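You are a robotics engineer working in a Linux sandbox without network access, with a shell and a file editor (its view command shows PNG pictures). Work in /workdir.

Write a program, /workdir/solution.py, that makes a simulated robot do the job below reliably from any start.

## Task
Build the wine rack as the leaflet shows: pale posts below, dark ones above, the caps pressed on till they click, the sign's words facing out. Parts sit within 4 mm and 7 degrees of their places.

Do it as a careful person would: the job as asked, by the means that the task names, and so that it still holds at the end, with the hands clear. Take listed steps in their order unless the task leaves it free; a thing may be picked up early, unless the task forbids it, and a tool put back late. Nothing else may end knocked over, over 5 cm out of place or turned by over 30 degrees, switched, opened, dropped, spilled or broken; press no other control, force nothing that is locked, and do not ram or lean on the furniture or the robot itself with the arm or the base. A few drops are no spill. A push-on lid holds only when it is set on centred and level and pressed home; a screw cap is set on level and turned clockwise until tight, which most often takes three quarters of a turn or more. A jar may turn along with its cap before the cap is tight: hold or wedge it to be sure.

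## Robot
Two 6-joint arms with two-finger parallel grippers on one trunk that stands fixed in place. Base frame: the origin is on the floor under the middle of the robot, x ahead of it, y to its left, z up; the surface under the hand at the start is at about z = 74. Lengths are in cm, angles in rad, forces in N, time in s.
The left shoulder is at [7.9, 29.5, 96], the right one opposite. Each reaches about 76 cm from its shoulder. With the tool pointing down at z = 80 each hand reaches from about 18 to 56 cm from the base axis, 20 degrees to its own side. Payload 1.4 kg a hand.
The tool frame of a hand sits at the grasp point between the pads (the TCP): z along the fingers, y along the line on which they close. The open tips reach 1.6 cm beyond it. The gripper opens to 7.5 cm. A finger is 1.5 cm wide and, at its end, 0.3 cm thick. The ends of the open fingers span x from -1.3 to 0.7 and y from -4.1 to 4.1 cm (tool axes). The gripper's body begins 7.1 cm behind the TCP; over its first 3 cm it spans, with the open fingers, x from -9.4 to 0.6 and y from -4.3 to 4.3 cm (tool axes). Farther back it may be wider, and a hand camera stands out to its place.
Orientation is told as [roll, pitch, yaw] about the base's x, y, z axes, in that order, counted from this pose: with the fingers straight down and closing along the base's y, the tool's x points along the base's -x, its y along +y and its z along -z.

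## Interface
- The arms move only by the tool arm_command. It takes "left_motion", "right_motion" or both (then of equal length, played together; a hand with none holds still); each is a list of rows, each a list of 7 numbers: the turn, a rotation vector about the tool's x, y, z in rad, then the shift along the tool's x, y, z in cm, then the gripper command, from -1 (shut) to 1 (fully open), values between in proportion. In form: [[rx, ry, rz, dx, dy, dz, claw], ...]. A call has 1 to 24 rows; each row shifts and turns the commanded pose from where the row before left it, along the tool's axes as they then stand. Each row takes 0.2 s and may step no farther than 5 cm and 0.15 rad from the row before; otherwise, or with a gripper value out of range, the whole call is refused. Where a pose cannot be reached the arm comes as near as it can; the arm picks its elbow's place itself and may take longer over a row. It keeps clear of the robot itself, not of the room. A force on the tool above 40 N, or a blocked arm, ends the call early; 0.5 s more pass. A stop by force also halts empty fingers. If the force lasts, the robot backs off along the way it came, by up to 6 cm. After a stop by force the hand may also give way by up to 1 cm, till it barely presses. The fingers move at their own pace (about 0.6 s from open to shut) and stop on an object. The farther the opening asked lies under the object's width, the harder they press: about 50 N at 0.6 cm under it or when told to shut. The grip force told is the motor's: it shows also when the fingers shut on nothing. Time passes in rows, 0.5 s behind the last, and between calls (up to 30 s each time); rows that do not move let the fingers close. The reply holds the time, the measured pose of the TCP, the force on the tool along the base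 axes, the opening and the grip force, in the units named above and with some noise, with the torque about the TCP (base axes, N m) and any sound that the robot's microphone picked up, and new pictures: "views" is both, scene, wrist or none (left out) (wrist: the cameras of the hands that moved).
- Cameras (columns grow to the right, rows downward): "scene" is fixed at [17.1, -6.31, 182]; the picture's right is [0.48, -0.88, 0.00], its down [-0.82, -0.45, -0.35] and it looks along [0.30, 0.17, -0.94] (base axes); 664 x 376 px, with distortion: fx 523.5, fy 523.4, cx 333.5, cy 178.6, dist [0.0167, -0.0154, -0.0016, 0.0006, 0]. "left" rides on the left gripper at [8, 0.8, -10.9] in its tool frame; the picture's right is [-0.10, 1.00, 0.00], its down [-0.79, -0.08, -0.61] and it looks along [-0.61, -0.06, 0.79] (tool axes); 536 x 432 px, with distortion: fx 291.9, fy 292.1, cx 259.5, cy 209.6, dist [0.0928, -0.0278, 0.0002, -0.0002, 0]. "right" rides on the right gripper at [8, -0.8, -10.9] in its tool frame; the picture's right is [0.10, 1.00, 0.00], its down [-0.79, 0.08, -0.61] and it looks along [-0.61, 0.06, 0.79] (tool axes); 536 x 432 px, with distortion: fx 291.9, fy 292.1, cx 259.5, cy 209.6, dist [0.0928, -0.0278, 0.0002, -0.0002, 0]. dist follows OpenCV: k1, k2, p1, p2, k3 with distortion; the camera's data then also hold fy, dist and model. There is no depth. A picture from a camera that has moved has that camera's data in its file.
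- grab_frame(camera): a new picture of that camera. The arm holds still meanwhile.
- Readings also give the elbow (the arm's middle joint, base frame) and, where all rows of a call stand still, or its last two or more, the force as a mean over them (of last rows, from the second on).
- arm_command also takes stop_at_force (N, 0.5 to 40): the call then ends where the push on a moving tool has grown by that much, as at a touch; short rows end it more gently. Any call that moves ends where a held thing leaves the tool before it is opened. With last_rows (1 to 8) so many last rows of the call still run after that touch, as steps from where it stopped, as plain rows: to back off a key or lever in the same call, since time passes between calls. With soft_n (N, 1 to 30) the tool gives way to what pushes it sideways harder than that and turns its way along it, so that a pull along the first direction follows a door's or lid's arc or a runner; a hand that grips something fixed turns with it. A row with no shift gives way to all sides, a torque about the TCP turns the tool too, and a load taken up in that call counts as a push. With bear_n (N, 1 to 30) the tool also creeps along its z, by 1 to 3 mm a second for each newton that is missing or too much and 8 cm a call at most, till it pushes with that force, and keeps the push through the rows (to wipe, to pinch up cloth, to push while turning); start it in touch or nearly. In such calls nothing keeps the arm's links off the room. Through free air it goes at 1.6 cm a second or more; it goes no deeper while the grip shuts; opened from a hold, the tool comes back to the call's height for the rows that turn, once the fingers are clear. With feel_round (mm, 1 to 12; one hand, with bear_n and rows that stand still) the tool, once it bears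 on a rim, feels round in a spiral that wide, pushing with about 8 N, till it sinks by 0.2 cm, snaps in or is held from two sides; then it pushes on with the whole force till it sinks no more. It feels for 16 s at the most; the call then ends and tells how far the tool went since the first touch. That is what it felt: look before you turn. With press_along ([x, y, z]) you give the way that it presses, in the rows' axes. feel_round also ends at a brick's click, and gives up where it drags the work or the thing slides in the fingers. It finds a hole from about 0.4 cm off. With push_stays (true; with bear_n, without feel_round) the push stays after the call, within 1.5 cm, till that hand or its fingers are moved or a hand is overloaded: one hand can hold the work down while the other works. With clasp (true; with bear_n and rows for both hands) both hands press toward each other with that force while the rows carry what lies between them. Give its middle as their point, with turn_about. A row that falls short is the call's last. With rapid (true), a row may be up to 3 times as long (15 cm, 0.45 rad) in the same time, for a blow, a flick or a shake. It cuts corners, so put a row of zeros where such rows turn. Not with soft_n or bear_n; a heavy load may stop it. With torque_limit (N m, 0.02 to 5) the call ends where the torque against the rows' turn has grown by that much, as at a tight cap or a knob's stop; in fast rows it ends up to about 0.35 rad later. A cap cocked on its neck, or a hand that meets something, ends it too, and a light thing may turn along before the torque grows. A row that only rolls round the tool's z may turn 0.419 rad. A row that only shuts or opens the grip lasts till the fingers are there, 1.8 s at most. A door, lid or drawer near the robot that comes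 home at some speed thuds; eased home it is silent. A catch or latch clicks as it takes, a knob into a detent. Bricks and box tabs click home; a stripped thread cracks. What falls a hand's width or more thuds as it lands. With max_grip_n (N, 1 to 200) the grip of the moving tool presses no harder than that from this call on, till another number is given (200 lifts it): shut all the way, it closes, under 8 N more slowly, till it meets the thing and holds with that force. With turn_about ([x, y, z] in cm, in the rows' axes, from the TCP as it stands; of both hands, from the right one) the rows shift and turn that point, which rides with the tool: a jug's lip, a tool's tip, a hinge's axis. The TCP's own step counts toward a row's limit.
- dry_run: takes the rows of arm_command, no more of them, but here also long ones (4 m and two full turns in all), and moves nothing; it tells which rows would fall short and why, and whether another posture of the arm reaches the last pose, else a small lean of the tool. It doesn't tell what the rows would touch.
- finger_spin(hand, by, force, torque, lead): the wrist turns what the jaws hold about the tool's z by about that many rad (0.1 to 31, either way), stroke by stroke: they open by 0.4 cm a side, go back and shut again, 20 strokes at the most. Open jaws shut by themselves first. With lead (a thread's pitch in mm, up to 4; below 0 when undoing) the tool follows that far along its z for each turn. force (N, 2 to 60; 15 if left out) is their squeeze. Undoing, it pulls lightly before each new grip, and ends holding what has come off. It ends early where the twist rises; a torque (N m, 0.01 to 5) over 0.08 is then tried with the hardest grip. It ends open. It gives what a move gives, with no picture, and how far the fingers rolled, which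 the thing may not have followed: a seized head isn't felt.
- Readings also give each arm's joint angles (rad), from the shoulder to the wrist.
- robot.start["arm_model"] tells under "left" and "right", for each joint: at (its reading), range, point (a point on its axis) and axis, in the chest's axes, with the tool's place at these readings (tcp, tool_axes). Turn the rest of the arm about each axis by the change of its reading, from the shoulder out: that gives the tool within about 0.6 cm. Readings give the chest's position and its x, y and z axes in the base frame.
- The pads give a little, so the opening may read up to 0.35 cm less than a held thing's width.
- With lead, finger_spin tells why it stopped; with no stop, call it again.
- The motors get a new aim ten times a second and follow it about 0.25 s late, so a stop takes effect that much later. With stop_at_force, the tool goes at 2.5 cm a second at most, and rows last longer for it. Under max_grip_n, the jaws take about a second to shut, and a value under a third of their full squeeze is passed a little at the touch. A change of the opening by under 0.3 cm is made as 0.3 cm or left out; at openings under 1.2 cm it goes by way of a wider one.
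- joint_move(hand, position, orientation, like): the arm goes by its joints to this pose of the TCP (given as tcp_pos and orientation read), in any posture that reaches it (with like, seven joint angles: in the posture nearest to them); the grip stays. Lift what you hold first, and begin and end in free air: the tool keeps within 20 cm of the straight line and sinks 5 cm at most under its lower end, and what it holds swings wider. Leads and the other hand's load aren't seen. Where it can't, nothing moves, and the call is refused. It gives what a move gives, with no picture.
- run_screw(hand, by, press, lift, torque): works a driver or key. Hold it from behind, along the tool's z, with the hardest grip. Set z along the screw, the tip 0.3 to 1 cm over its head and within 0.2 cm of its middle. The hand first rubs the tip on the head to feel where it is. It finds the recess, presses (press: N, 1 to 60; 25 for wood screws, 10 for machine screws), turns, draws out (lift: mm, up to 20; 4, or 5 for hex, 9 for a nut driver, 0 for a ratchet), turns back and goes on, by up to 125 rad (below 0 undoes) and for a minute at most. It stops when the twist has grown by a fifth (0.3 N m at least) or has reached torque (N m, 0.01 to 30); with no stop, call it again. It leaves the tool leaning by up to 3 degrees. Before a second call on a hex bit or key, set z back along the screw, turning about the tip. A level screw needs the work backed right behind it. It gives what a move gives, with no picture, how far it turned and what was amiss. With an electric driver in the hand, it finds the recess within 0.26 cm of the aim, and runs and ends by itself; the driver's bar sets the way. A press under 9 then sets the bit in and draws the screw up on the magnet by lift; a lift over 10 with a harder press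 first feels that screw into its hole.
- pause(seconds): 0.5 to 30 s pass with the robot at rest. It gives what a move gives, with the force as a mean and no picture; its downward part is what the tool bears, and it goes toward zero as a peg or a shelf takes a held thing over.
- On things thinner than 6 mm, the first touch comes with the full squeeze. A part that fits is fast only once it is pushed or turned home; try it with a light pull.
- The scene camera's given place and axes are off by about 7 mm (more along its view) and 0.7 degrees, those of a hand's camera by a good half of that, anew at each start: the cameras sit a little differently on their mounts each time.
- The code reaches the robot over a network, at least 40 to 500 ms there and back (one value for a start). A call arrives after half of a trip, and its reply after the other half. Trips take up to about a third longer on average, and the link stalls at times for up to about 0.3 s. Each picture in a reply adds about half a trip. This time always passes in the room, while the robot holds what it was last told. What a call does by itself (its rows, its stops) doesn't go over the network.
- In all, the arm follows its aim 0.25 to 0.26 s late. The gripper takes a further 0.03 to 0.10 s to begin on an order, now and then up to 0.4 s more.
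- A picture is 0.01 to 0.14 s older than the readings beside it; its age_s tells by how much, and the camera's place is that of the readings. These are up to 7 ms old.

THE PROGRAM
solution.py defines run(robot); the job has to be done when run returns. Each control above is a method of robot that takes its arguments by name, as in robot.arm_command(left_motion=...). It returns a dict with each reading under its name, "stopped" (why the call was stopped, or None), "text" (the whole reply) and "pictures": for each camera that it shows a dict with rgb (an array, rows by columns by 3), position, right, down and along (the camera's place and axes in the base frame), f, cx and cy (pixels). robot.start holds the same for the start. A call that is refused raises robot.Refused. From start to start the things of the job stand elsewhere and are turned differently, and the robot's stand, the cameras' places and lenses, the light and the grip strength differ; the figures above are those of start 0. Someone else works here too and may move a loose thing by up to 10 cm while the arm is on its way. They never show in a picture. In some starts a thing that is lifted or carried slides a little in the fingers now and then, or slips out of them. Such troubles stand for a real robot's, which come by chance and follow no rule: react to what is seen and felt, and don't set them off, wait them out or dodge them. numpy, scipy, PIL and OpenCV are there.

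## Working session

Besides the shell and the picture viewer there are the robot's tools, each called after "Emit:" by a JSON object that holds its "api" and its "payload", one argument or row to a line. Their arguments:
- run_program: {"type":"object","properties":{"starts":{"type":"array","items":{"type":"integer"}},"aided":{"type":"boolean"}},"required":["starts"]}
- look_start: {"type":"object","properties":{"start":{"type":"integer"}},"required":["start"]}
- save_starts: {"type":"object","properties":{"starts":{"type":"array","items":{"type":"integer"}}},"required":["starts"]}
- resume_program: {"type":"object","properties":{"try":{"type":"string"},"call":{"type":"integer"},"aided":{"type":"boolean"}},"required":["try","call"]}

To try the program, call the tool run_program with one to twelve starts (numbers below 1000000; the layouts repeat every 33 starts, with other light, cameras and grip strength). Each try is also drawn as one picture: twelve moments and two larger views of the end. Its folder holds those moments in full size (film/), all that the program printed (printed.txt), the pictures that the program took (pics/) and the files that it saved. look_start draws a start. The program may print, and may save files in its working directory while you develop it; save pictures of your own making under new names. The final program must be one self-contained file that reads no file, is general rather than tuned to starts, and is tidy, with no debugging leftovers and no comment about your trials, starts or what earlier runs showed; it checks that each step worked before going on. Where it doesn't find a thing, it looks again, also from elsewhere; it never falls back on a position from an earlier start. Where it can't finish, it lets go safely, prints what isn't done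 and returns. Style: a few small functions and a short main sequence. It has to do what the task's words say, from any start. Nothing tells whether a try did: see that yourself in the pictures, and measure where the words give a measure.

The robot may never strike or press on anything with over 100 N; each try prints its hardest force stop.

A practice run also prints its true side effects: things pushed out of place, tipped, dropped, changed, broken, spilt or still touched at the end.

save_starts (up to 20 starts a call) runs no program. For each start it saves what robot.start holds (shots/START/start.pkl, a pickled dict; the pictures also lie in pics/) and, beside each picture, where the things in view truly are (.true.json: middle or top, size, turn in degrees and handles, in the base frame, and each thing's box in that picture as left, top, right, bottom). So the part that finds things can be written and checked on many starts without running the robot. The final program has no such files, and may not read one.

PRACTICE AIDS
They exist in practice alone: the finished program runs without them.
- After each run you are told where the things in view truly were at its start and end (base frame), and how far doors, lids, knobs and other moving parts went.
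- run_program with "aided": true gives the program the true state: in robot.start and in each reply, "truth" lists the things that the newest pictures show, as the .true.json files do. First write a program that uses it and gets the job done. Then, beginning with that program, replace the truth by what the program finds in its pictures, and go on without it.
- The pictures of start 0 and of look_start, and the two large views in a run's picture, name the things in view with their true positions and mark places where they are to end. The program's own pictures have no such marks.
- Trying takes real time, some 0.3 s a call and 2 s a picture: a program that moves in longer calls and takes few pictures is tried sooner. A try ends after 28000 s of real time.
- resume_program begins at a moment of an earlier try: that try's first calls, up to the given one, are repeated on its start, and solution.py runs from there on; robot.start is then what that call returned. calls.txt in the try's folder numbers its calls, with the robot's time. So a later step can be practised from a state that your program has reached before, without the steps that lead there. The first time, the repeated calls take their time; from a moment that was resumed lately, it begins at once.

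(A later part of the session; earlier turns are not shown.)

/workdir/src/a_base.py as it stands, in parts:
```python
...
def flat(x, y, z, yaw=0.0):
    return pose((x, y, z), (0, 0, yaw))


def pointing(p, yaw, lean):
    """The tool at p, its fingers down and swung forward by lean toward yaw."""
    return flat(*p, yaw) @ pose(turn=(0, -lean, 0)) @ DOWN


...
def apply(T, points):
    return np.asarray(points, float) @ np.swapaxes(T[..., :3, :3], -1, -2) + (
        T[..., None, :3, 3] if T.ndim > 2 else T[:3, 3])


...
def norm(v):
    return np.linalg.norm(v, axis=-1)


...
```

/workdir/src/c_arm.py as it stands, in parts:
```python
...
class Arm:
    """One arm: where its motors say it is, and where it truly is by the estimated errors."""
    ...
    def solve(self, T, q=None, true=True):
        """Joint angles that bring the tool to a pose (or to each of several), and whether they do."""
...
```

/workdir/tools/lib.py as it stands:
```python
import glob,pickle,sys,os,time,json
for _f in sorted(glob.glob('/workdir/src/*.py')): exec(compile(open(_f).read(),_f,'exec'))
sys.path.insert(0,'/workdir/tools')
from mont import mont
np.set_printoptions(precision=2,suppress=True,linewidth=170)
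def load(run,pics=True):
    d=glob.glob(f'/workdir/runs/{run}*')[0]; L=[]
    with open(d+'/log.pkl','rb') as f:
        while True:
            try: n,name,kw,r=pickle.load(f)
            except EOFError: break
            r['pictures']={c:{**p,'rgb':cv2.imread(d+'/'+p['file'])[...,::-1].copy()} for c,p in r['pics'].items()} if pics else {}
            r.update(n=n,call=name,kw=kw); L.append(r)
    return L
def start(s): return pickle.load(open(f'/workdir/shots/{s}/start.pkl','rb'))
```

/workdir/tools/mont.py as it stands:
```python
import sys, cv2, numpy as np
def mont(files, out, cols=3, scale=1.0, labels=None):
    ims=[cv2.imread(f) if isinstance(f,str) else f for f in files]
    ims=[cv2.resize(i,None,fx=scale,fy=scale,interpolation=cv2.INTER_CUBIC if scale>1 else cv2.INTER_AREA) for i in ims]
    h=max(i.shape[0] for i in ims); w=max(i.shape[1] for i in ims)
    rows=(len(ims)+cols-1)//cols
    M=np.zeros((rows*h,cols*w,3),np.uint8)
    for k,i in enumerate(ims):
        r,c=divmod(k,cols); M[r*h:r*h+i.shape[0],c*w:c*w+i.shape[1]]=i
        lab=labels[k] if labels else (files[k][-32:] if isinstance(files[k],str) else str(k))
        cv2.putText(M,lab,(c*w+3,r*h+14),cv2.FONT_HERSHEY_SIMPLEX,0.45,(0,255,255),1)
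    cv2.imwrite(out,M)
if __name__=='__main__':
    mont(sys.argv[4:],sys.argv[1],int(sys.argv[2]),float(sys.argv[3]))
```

View /workdir/view/a.png

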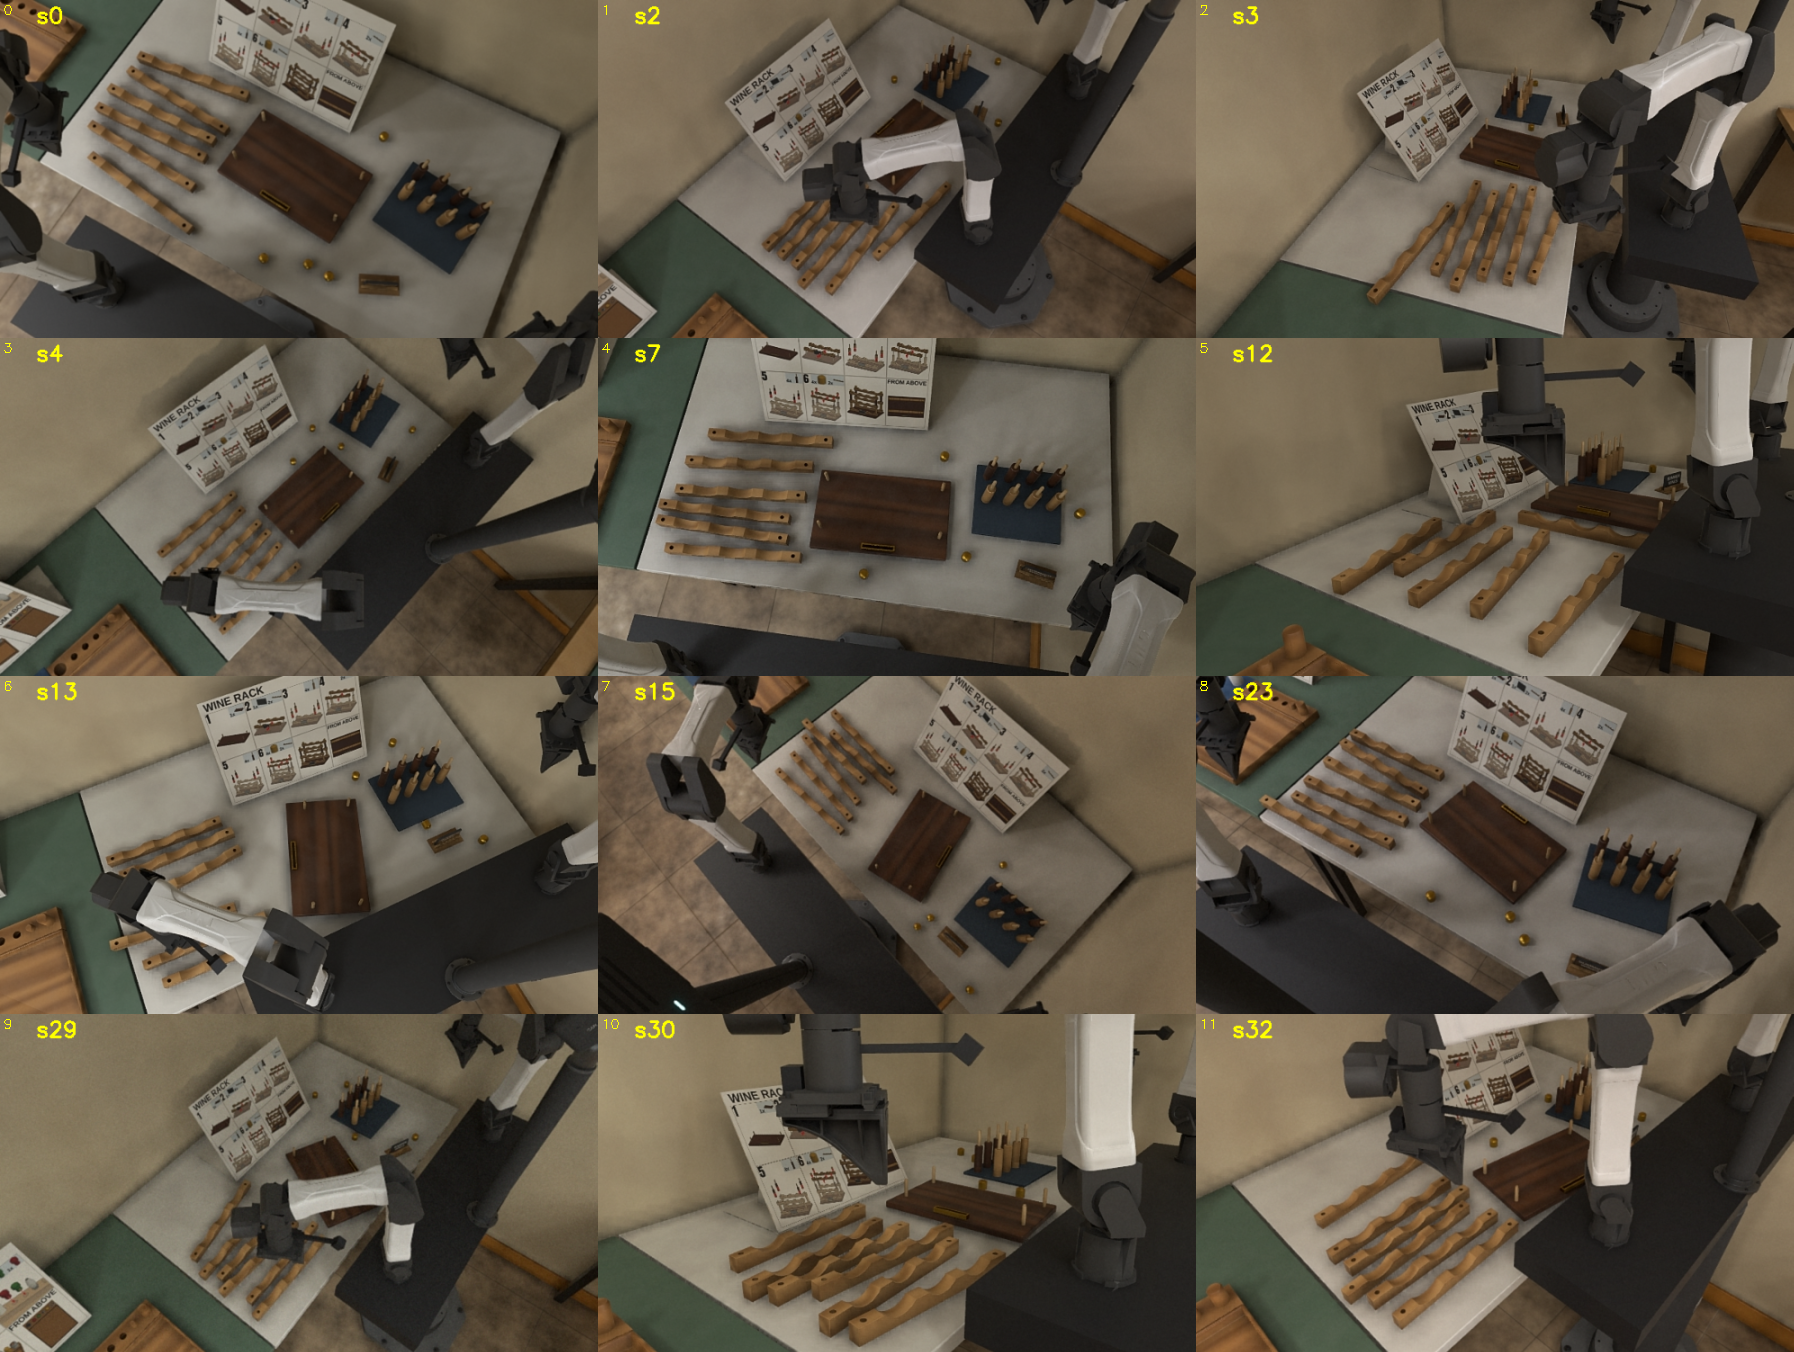

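View /workdir/view/b.png

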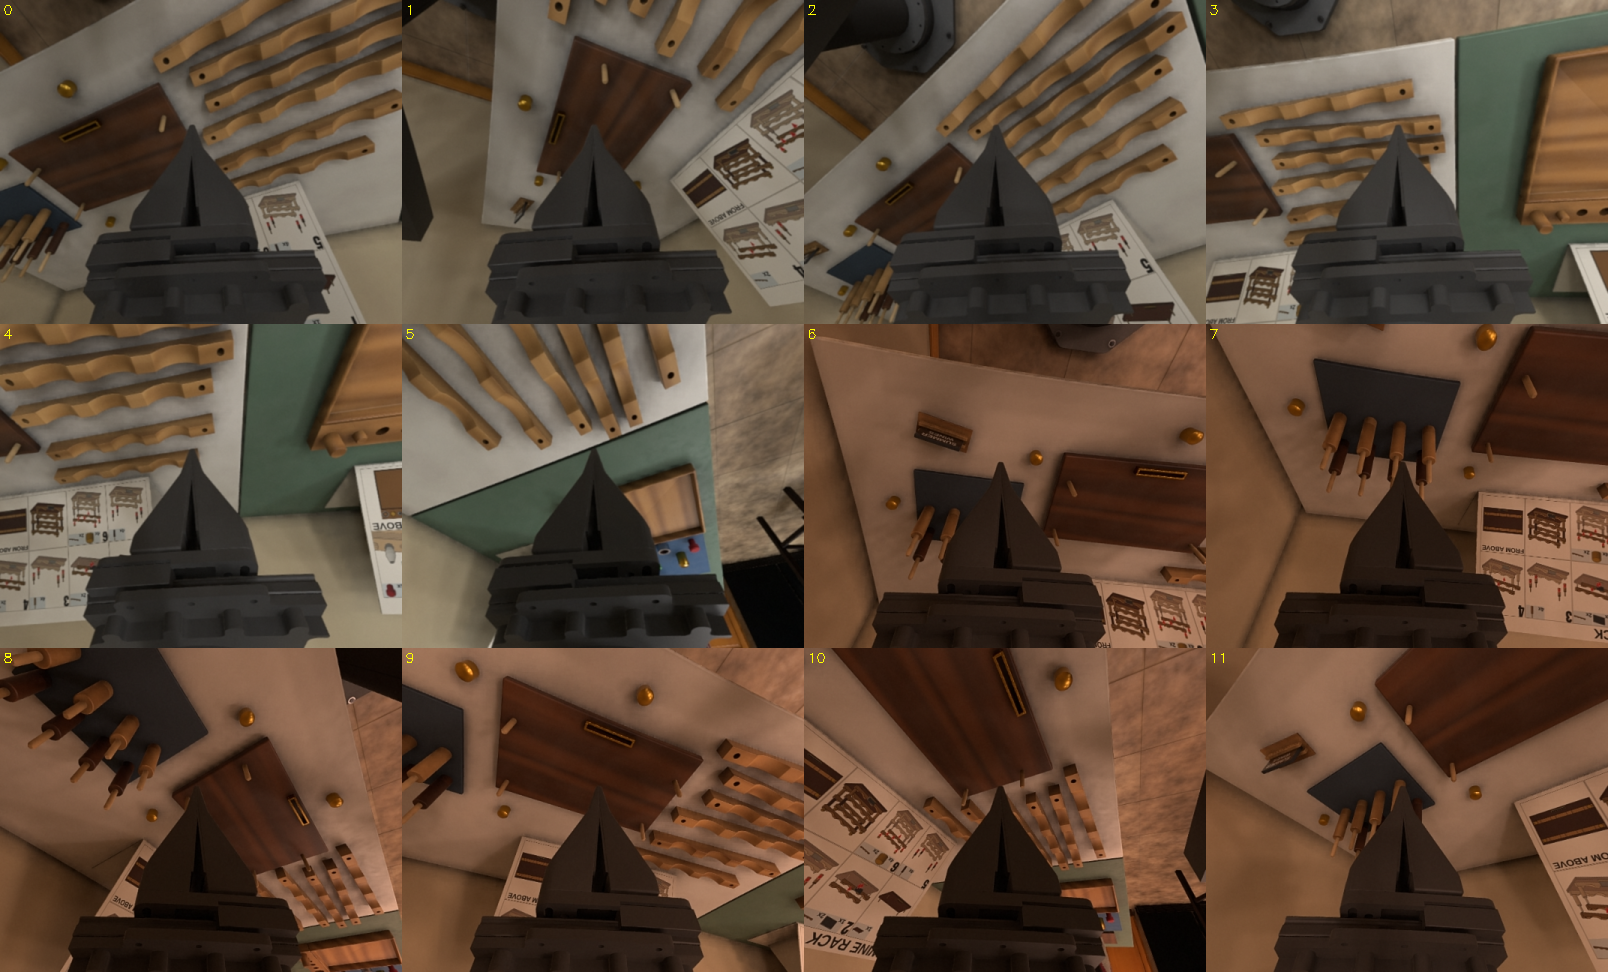

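```bash
cd /workdir && cat > tools/feas.py <<'E'
import sys; sys.path.insert(0,'/workdir/tools')
from lib import *
s=start(0); r=np.radians
L,R=[Arm(h,s) for h in ('left','right')]
xs=np.arange(28,50,2.); ys=np.arange(-10,24,2.)
def ok(arm,Ts):
    sh=Ts.shape[:-2]; q,o=arm.solve(Ts.reshape(-1,4,4))
    o&=(q[:,2]>.25)&(abs(q[:,3])<1.48)
    return o.reshape(sh)
def at(B,G): return B[:,None]@np.array(G)[None]
out={}
for yaw in (-120,-105,-90,-75,-60,-45,-30,-15,0,15):
    B=np.array([flat(x,y,74,r(yaw)) for x in xs for y in ys])   # centre of the dowel rectangle
    res={}
    for name,lean in (('r30',(20,30)),('r38',(20,30,38))):
        res[name]=np.all([ok(L,at(B,[pointing((o,b,26.6+2.0),0,r(l)) for o in (-4.2,0) for l in lean])).any(1) for b in (-6,6)],0)
    def anylean(arm,a,b,z,leans):
        P=apply(B,[(a,b,z)])[:,0]; az=np.arctan2(P[:,1]-arm.pivots[0,1],P[:,0]-6)
        return ok(arm,np.array([[pointing(p,z_,r(l)) for l in leans] for p,z_ in zip(P,az)])).any(1)
    res['R45']=np.all([anylean(R,a,b,28.3,(30,45)) for a in (-14,14) for b in (-6,6)],0)
    res['R60']=np.all([anylean(R,a,b,28.3,(30,45,60)) for a in (-14,14) for b in (-6,6)],0)
    for nm,sg in (('near',-1),('far',1)):
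        res[nm]=ok(R,at(B,[pointing((o,sg*9.8,6),f,r(l)) for o in (-1.5,1.5) for f in (0,np.pi) for l in (-15,0,20,35)])).any(1)
    out[yaw]=res
for group in ((-120,-105,-90,-75,-60),(-45,-30,-15,0,15)):
  print('      '+''.join(f'yaw {y:4d} y=22..-10          ' for y in group))
  for i in range(len(xs))[::-1]:
    line=f'x={xs[i]:.0f}  '
    for yaw in group:
        res=out[yaw]
        for j in range(len(ys))[::-1]:
            k=i*len(ys)+j
            c='.'
            if res['r38'][k]: c='-'
            if res['r30'][k]: c='r'
            if res['r30'][k] and res['R60'][k]: c='o'
            if res['r38'][k] and not res['r30'][k] and res['R60'][k]: c='+'
            if res['r30'][k] and res['R45'][k]: c='#'
            line+=c
        line+=' '+''.join('nf'[m] if res[nm][i*len(ys)+7] else ' ' for m,nm in enumerate(('near','far')))+'        '
    print(line)
E
time python3 tools/feas.py
```

```text
      yaw -120 y=22..-10          yaw -105 y=22..-10          yaw  -90 y=22..-10          yaw  -75 y=22..-10          yaw  -60 y=22..-10          
x=48  ................. nf        ................. nf        ................. n         .....----+....... n         rrrrrrrooooo++++. n         
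x=46  ................. nf        ................. nf        ................. n         ..------+++++.... n         rrrrrrooooo###+++ n         
x=44  ................. nf        ................. nf        ................. nf        ---rrrroooo+++++. n         rrrrrroooo######+ n         
x=42  ................. nf        ................. nf        ......-++++...... nf        rrrrrrooooo###+++ n         rrrrroooo######## n         
x=40  ................. nf        ................. nf        ...---+++++++++.. nf        rrrrrroooo######+ nf        rrrrroooo######## n         
x=38  ................. nf        ................. nf        ..-rrroooo###+++. nf        rrrrroooo######## nf        rrrroooo######### n         
x=36  ................. nf        ................. nf        .rrrroooo######++ nf        rrrrroooo######## nf        rrrrooo########## nf        
x=34  ................. nf        ......++++++++... nf        rrrrooooo######## nf        rrrroooo######### nf        rrroooo########## nf        
x=32  ................. nf        ....+ooo####++++. nf        rrrroooo######### nf        rrrrooo########## nf        rrrooo########### nf        
x=30  ................. nf        ...oooo########++ nf        rrroooo########## nf        rrroooo########## nf        rroooo########### nf        
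x=28  .........++++.... nf        ...oooo########## nf        rrroooo########## nf        rrrooo########### nf        rroooo########### nf        
      yaw  -45 y=22..-10          yaw  -30 y=22..-10          yaw  -15 y=22..-10          yaw    0 y=22..-10          yaw   15 y=22..-10          
x=48  rrrrroooooooo##++ n         rrrrrrrroooooo++. n         rrrrrrrrrroo++... n         rrrrrrrrrr-+..... nf        rrrrrrr--........ nf        
x=46  rrrrrooooo######+ n         rrrrrrooooooo##++ n         rrrrrrrrooooo++.. n         rrrrrrrrroo+..... nf        rrrrrrrr-........ nf        
x=44  rrrrooooo######## n         rrrrroooooo#####+ n         rrrrrrroooooo#++. n         rrrrrrrrooo++.... nf        rrrrrrrr-+....... nf        
x=42  rrrroooo######### n         rrrroooooo######+ n         rrrrrroooooo##++. n         rrrrrrrooooo++... nf        rrrrrrrro+....... nf        
x=40  rrroooo########## n         rrrooooo######### n         rrrrrooooo#####+. nf        rrrrrrooooo#++... nf        rrrrrrroo++...... nf        
x=38  rrrooo########### n         rrooooo########## n         rrrrooooo######++ nf        rrrrrooooo###+... nf        rrrrrrooo++...... nf        
x=36  rroooo########### n         rooooo########### n         rrrooooo#######++ nf        rrrrooooo####+... nf        rrrrrooooo+...... nf        
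x=34  rroooo########### n         ooooo############ nf        rrooooo#########+ nf        rrrooooo#####++.. nf        rrrrooooo#+...... nf        
x=32  rrooo############ nf        oooo############# nf        rooooo##########+ nf        rrooooo######++.. nf        rrrooooo##+...... nf        
x=30  roooo############ nf        ooo############## nf        ooooo###########+ nf        rroooo#######++.. nf        rrroooo###+...... nf        
x=28  roooo############ nf        ooo############## nf        oooo############+ nf        roooo########++.. nf        rroooo####+...... nf        
real	0m39.698s
user	0m37.342s
sys	0m2.396s
```

```bash
cd /workdir && python3 - <<'E'
import sys; sys.path.insert(0,'/workdir/tools')
from lib import *
S=[0,2,3,4,7,12,13,15,23,29,30,32]
for s in S:
    L=load(f'008_start{s}/')
    for h in ('left','right'):
        G=[];T=[]
        for d in L[:7]:
            im=d['pictures'][h]['rgb'].astype(float)
            g=im[370:420,180:350].reshape(-1,3).mean(0)
            F=np.log(cv2.blur(im,(5,5))+1); c=np.dstack([F[...,0]-F[...,1],F[...,2]-F[...,1]])-[np.log(g[0]/g[1]),np.log(g[2]/g[1])]
            m=(norm(c)<.15)&(F[...,1]>np.log(g[1]*1.8)); m[200:]=0
            t=np.median(im[m],0) if m.sum()>100 else np.ones(3)
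            G.append([np.log(g[0]/g[1]),np.log(g[2]/g[1]),g[1]]); T.append([np.log(t[0]/t[1]),np.log(t[2]/t[1]),t[1]])
        G=np.array(G);T=np.array(T)
        print(s,h[0],'grip',G.mean(0),G.std(0),'table-grip',(T-G)[:,:2].mean(0),(T-G)[:,:2].std(0),'lum',T[:,2].round(0))
E
```

```text
Traceback (most recent call last):
  File "<stdin>", line 5, in <module>
  File "/workdir/tools/lib.py", line 8, in load
    with open(d+'/log.pkl','rb') as f:
         ~~~~^^^^^^^^^^^^^^^^^^^
FileNotFoundError: [Errno 2] No such file or directory: '/workdir/runs/008_start0/film/log.pkl'
```

```bash
cd /workdir && sed -i "s#d=glob.glob(f'/workdir/runs/{run}\*')\[0\]#d=f'/workdir/runs/{run}'#" tools/lib.py && python3 - <<'E'
import sys; sys.path.insert(0,'/workdir/tools')
from lib import *
S=[0,2,3,4,7,12,13,15,23,29,30,32]
for s in S:
    L=load(f'008_start{s}')
    for h in ('left','right'):
        G=[];T=[]
        for d in L[:7]:
            im=d['pictures'][h]['rgb'].astype(float)
            g=im[370:420,180:350].reshape(-1,3).mean(0)
            F=np.log(cv2.blur(im,(5,5))+1); c=np.dstack([F[...,0]-F[...,1],F[...,2]-F[...,1]])-[np.log(g[0]/g[1]),np.log(g[2]/g[1])]
            m=(norm(c)<.15)&(F[...,1]>np.log(g[1]*1.8)); m[200:]=0
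            t=np.median(im[m],0) if m.sum()>100 else np.ones(3)
            G.append([np.log(g[0]/g[1]),np.log(g[2]/g[1]),g[1]]); T.append([np.log(t[0]/t[1]),np.log(t[2]/t[1]),t[1]])
        G=np.array(G);T=np.array(T)
        print(s,h[0],'grip',G.mean(0),G.std(0),'table-grip',(T-G)[:,:2].mean(0),(T-G)[:,:2].std(0),'lum',T[:,2].round(0))
E
```

```text
0 l grip [ 0.05 -0.08 41.04] [0.01 0.02 4.07] table-grip [ 0.01 -0.02] [0.01 0.02] lum [127. 116. 116. 122. 130. 122. 130.]
0 r grip [ 0.06 -0.15 28.43] [0.02 0.04 5.48] table-grip [-0.  0.] [0.02 0.05] lum [104. 108.  90. 100. 110.  98. 105.]
2 l grip [ 0.07 -0.1  30.79] [0.01 0.03 4.81] table-grip [-0.   -0.01] [0.01 0.03] lum [112.  94.  88.  84. 105. 113. 121.]
2 r grip [ 0.11 -0.17 25.09] [0.02 0.06 6.8 ] table-grip [-0.02  0.02] [0.02 0.07] lum [100.  91.  95.  85.  87.  83.  85.]
3 l grip [ 0.06 -0.08 31.87] [ 0.02  0.04 10.28] table-grip [ 0.01 -0.03] [0.02 0.03] lum [113. 111. 116. 110. 155. 122. 110.]
3 r grip [ 0.09 -0.16 29.34] [0.01 0.03 3.03] table-grip [ 0.01 -0.01] [0.01 0.03] lum [101. 104.  88. 113.  93. 109. 106.]
4 l grip [ 0.11 -0.11 32.57] [0.02 0.03 4.93] table-grip [-0.   -0.02] [0.01 0.03] lum [ 99. 110. 102.  92.  99. 116. 119.]
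4 r grip [ 0.13 -0.22 21.33] [0.02 0.06 4.98] table-grip [-0.02  0.02] [0.02 0.06] lum [76. 82. 79. 68. 78. 66. 75.]
7 l grip [ 0.05 -0.07 36.85] [0.01 0.02 5.75] table-grip [ 0.02 -0.03] [0.01 0.01] lum [117. 101. 104. 113. 138. 114. 120.]
7 r grip [ 0.43 -0.39 22.59] [0.03 0.06 3.38] table-grip [-0.06  0.06] [0.01 0.02] lum [72. 86. 80. 81. 97. 87. 94.]
12 l grip [ 0.08 -0.1  35.77] [0.01 0.03 5.6 ] table-grip [ 0.   -0.02] [0.02 0.02] lum [118. 128. 117. 132. 130. 121. 129.]
12 r grip [ 0.08 -0.11 34.03] [0.01 0.03 3.72] table-grip [-0.   -0.02] [0.01 0.03] lum [106. 100. 100.  95. 110. 117. 105.]
13 l grip [ 0.11 -0.11 32.38] [0.02 0.04 8.94] table-grip [-0.02 -0.01] [0.02 0.04] lum [119. 133. 107. 106. 121. 128. 117.]
13 r grip [ 0.12 -0.18 26.88] [0.02 0.04 4.53] table-grip [-0.01 -0.01] [0.02 0.05] lum [105. 102.  98.  94. 112.  91.  98.]
15 l grip [ 0.04 -0.07 35.94] [0.01 0.02 5.65] table-grip [ 0.02 -0.04] [0.01 0.02] lum [115.  88.  98.  99. 122. 117. 121.]
15 r grip [ 0.07 -0.12 22.86] [0.01 0.04 4.04] table-grip [ 0.01 -0.02] [0.02 0.04] lum [96. 92. 81. 88. 90. 86. 84.]
23 l grip [ 0.04 -0.07 35.66] [0.01 0.03 5.83] table-grip [ 0.02 -0.02] [0.02 0.02] lum [112. 106. 114. 112. 130. 111. 106.]
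23 r grip [ 0.09 -0.14 27.64] [0.02 0.06 9.76] table-grip [-0.01  0.02] [0.01 0.05] lum [106.  95.  83.  97. 108.  99. 109.]
29 l grip [ 0.07 -0.11 43.14] [0.01 0.02 4.67] table-grip [ 0.02 -0.04] [0.01 0.02] lum [137. 112. 137. 105. 140. 125. 144.]
29 r grip [ 0.16 -0.17 20.46] [0.02 0.04 3.36] table-grip [-0.02 -0.01] [0.02 0.04] lum [82. 83. 73. 81. 85. 85. 82.]
30 l grip [ 0.08 -0.16 31.11] [0.01 0.03 5.83] table-grip [ 0.01 -0.02] [0.01 0.03] lum [ 88.  99. 106. 100. 109. 108. 106.]
30 r grip [ 0.09 -0.1  26.47] [0.02 0.04 3.29] table-grip [ 0.   -0.02] [0.01 0.04] lum [89. 91. 90. 99. 96. 99. 95.]
32 l grip [ 0.07 -0.1  31.99] [0.02 0.03 5.24] table-grip [-0.01 -0.01] [0.01 0.03] lum [ 91. 109. 114.  94.  97. 123. 135.]
32 r grip [ 0.1  -0.13 29.86] [0.01 0.03 3.81] table-grip [-0.   -0.02] [0.02 0.04] lum [ 99. 112. 109.  98.  98. 107. 102.]
```

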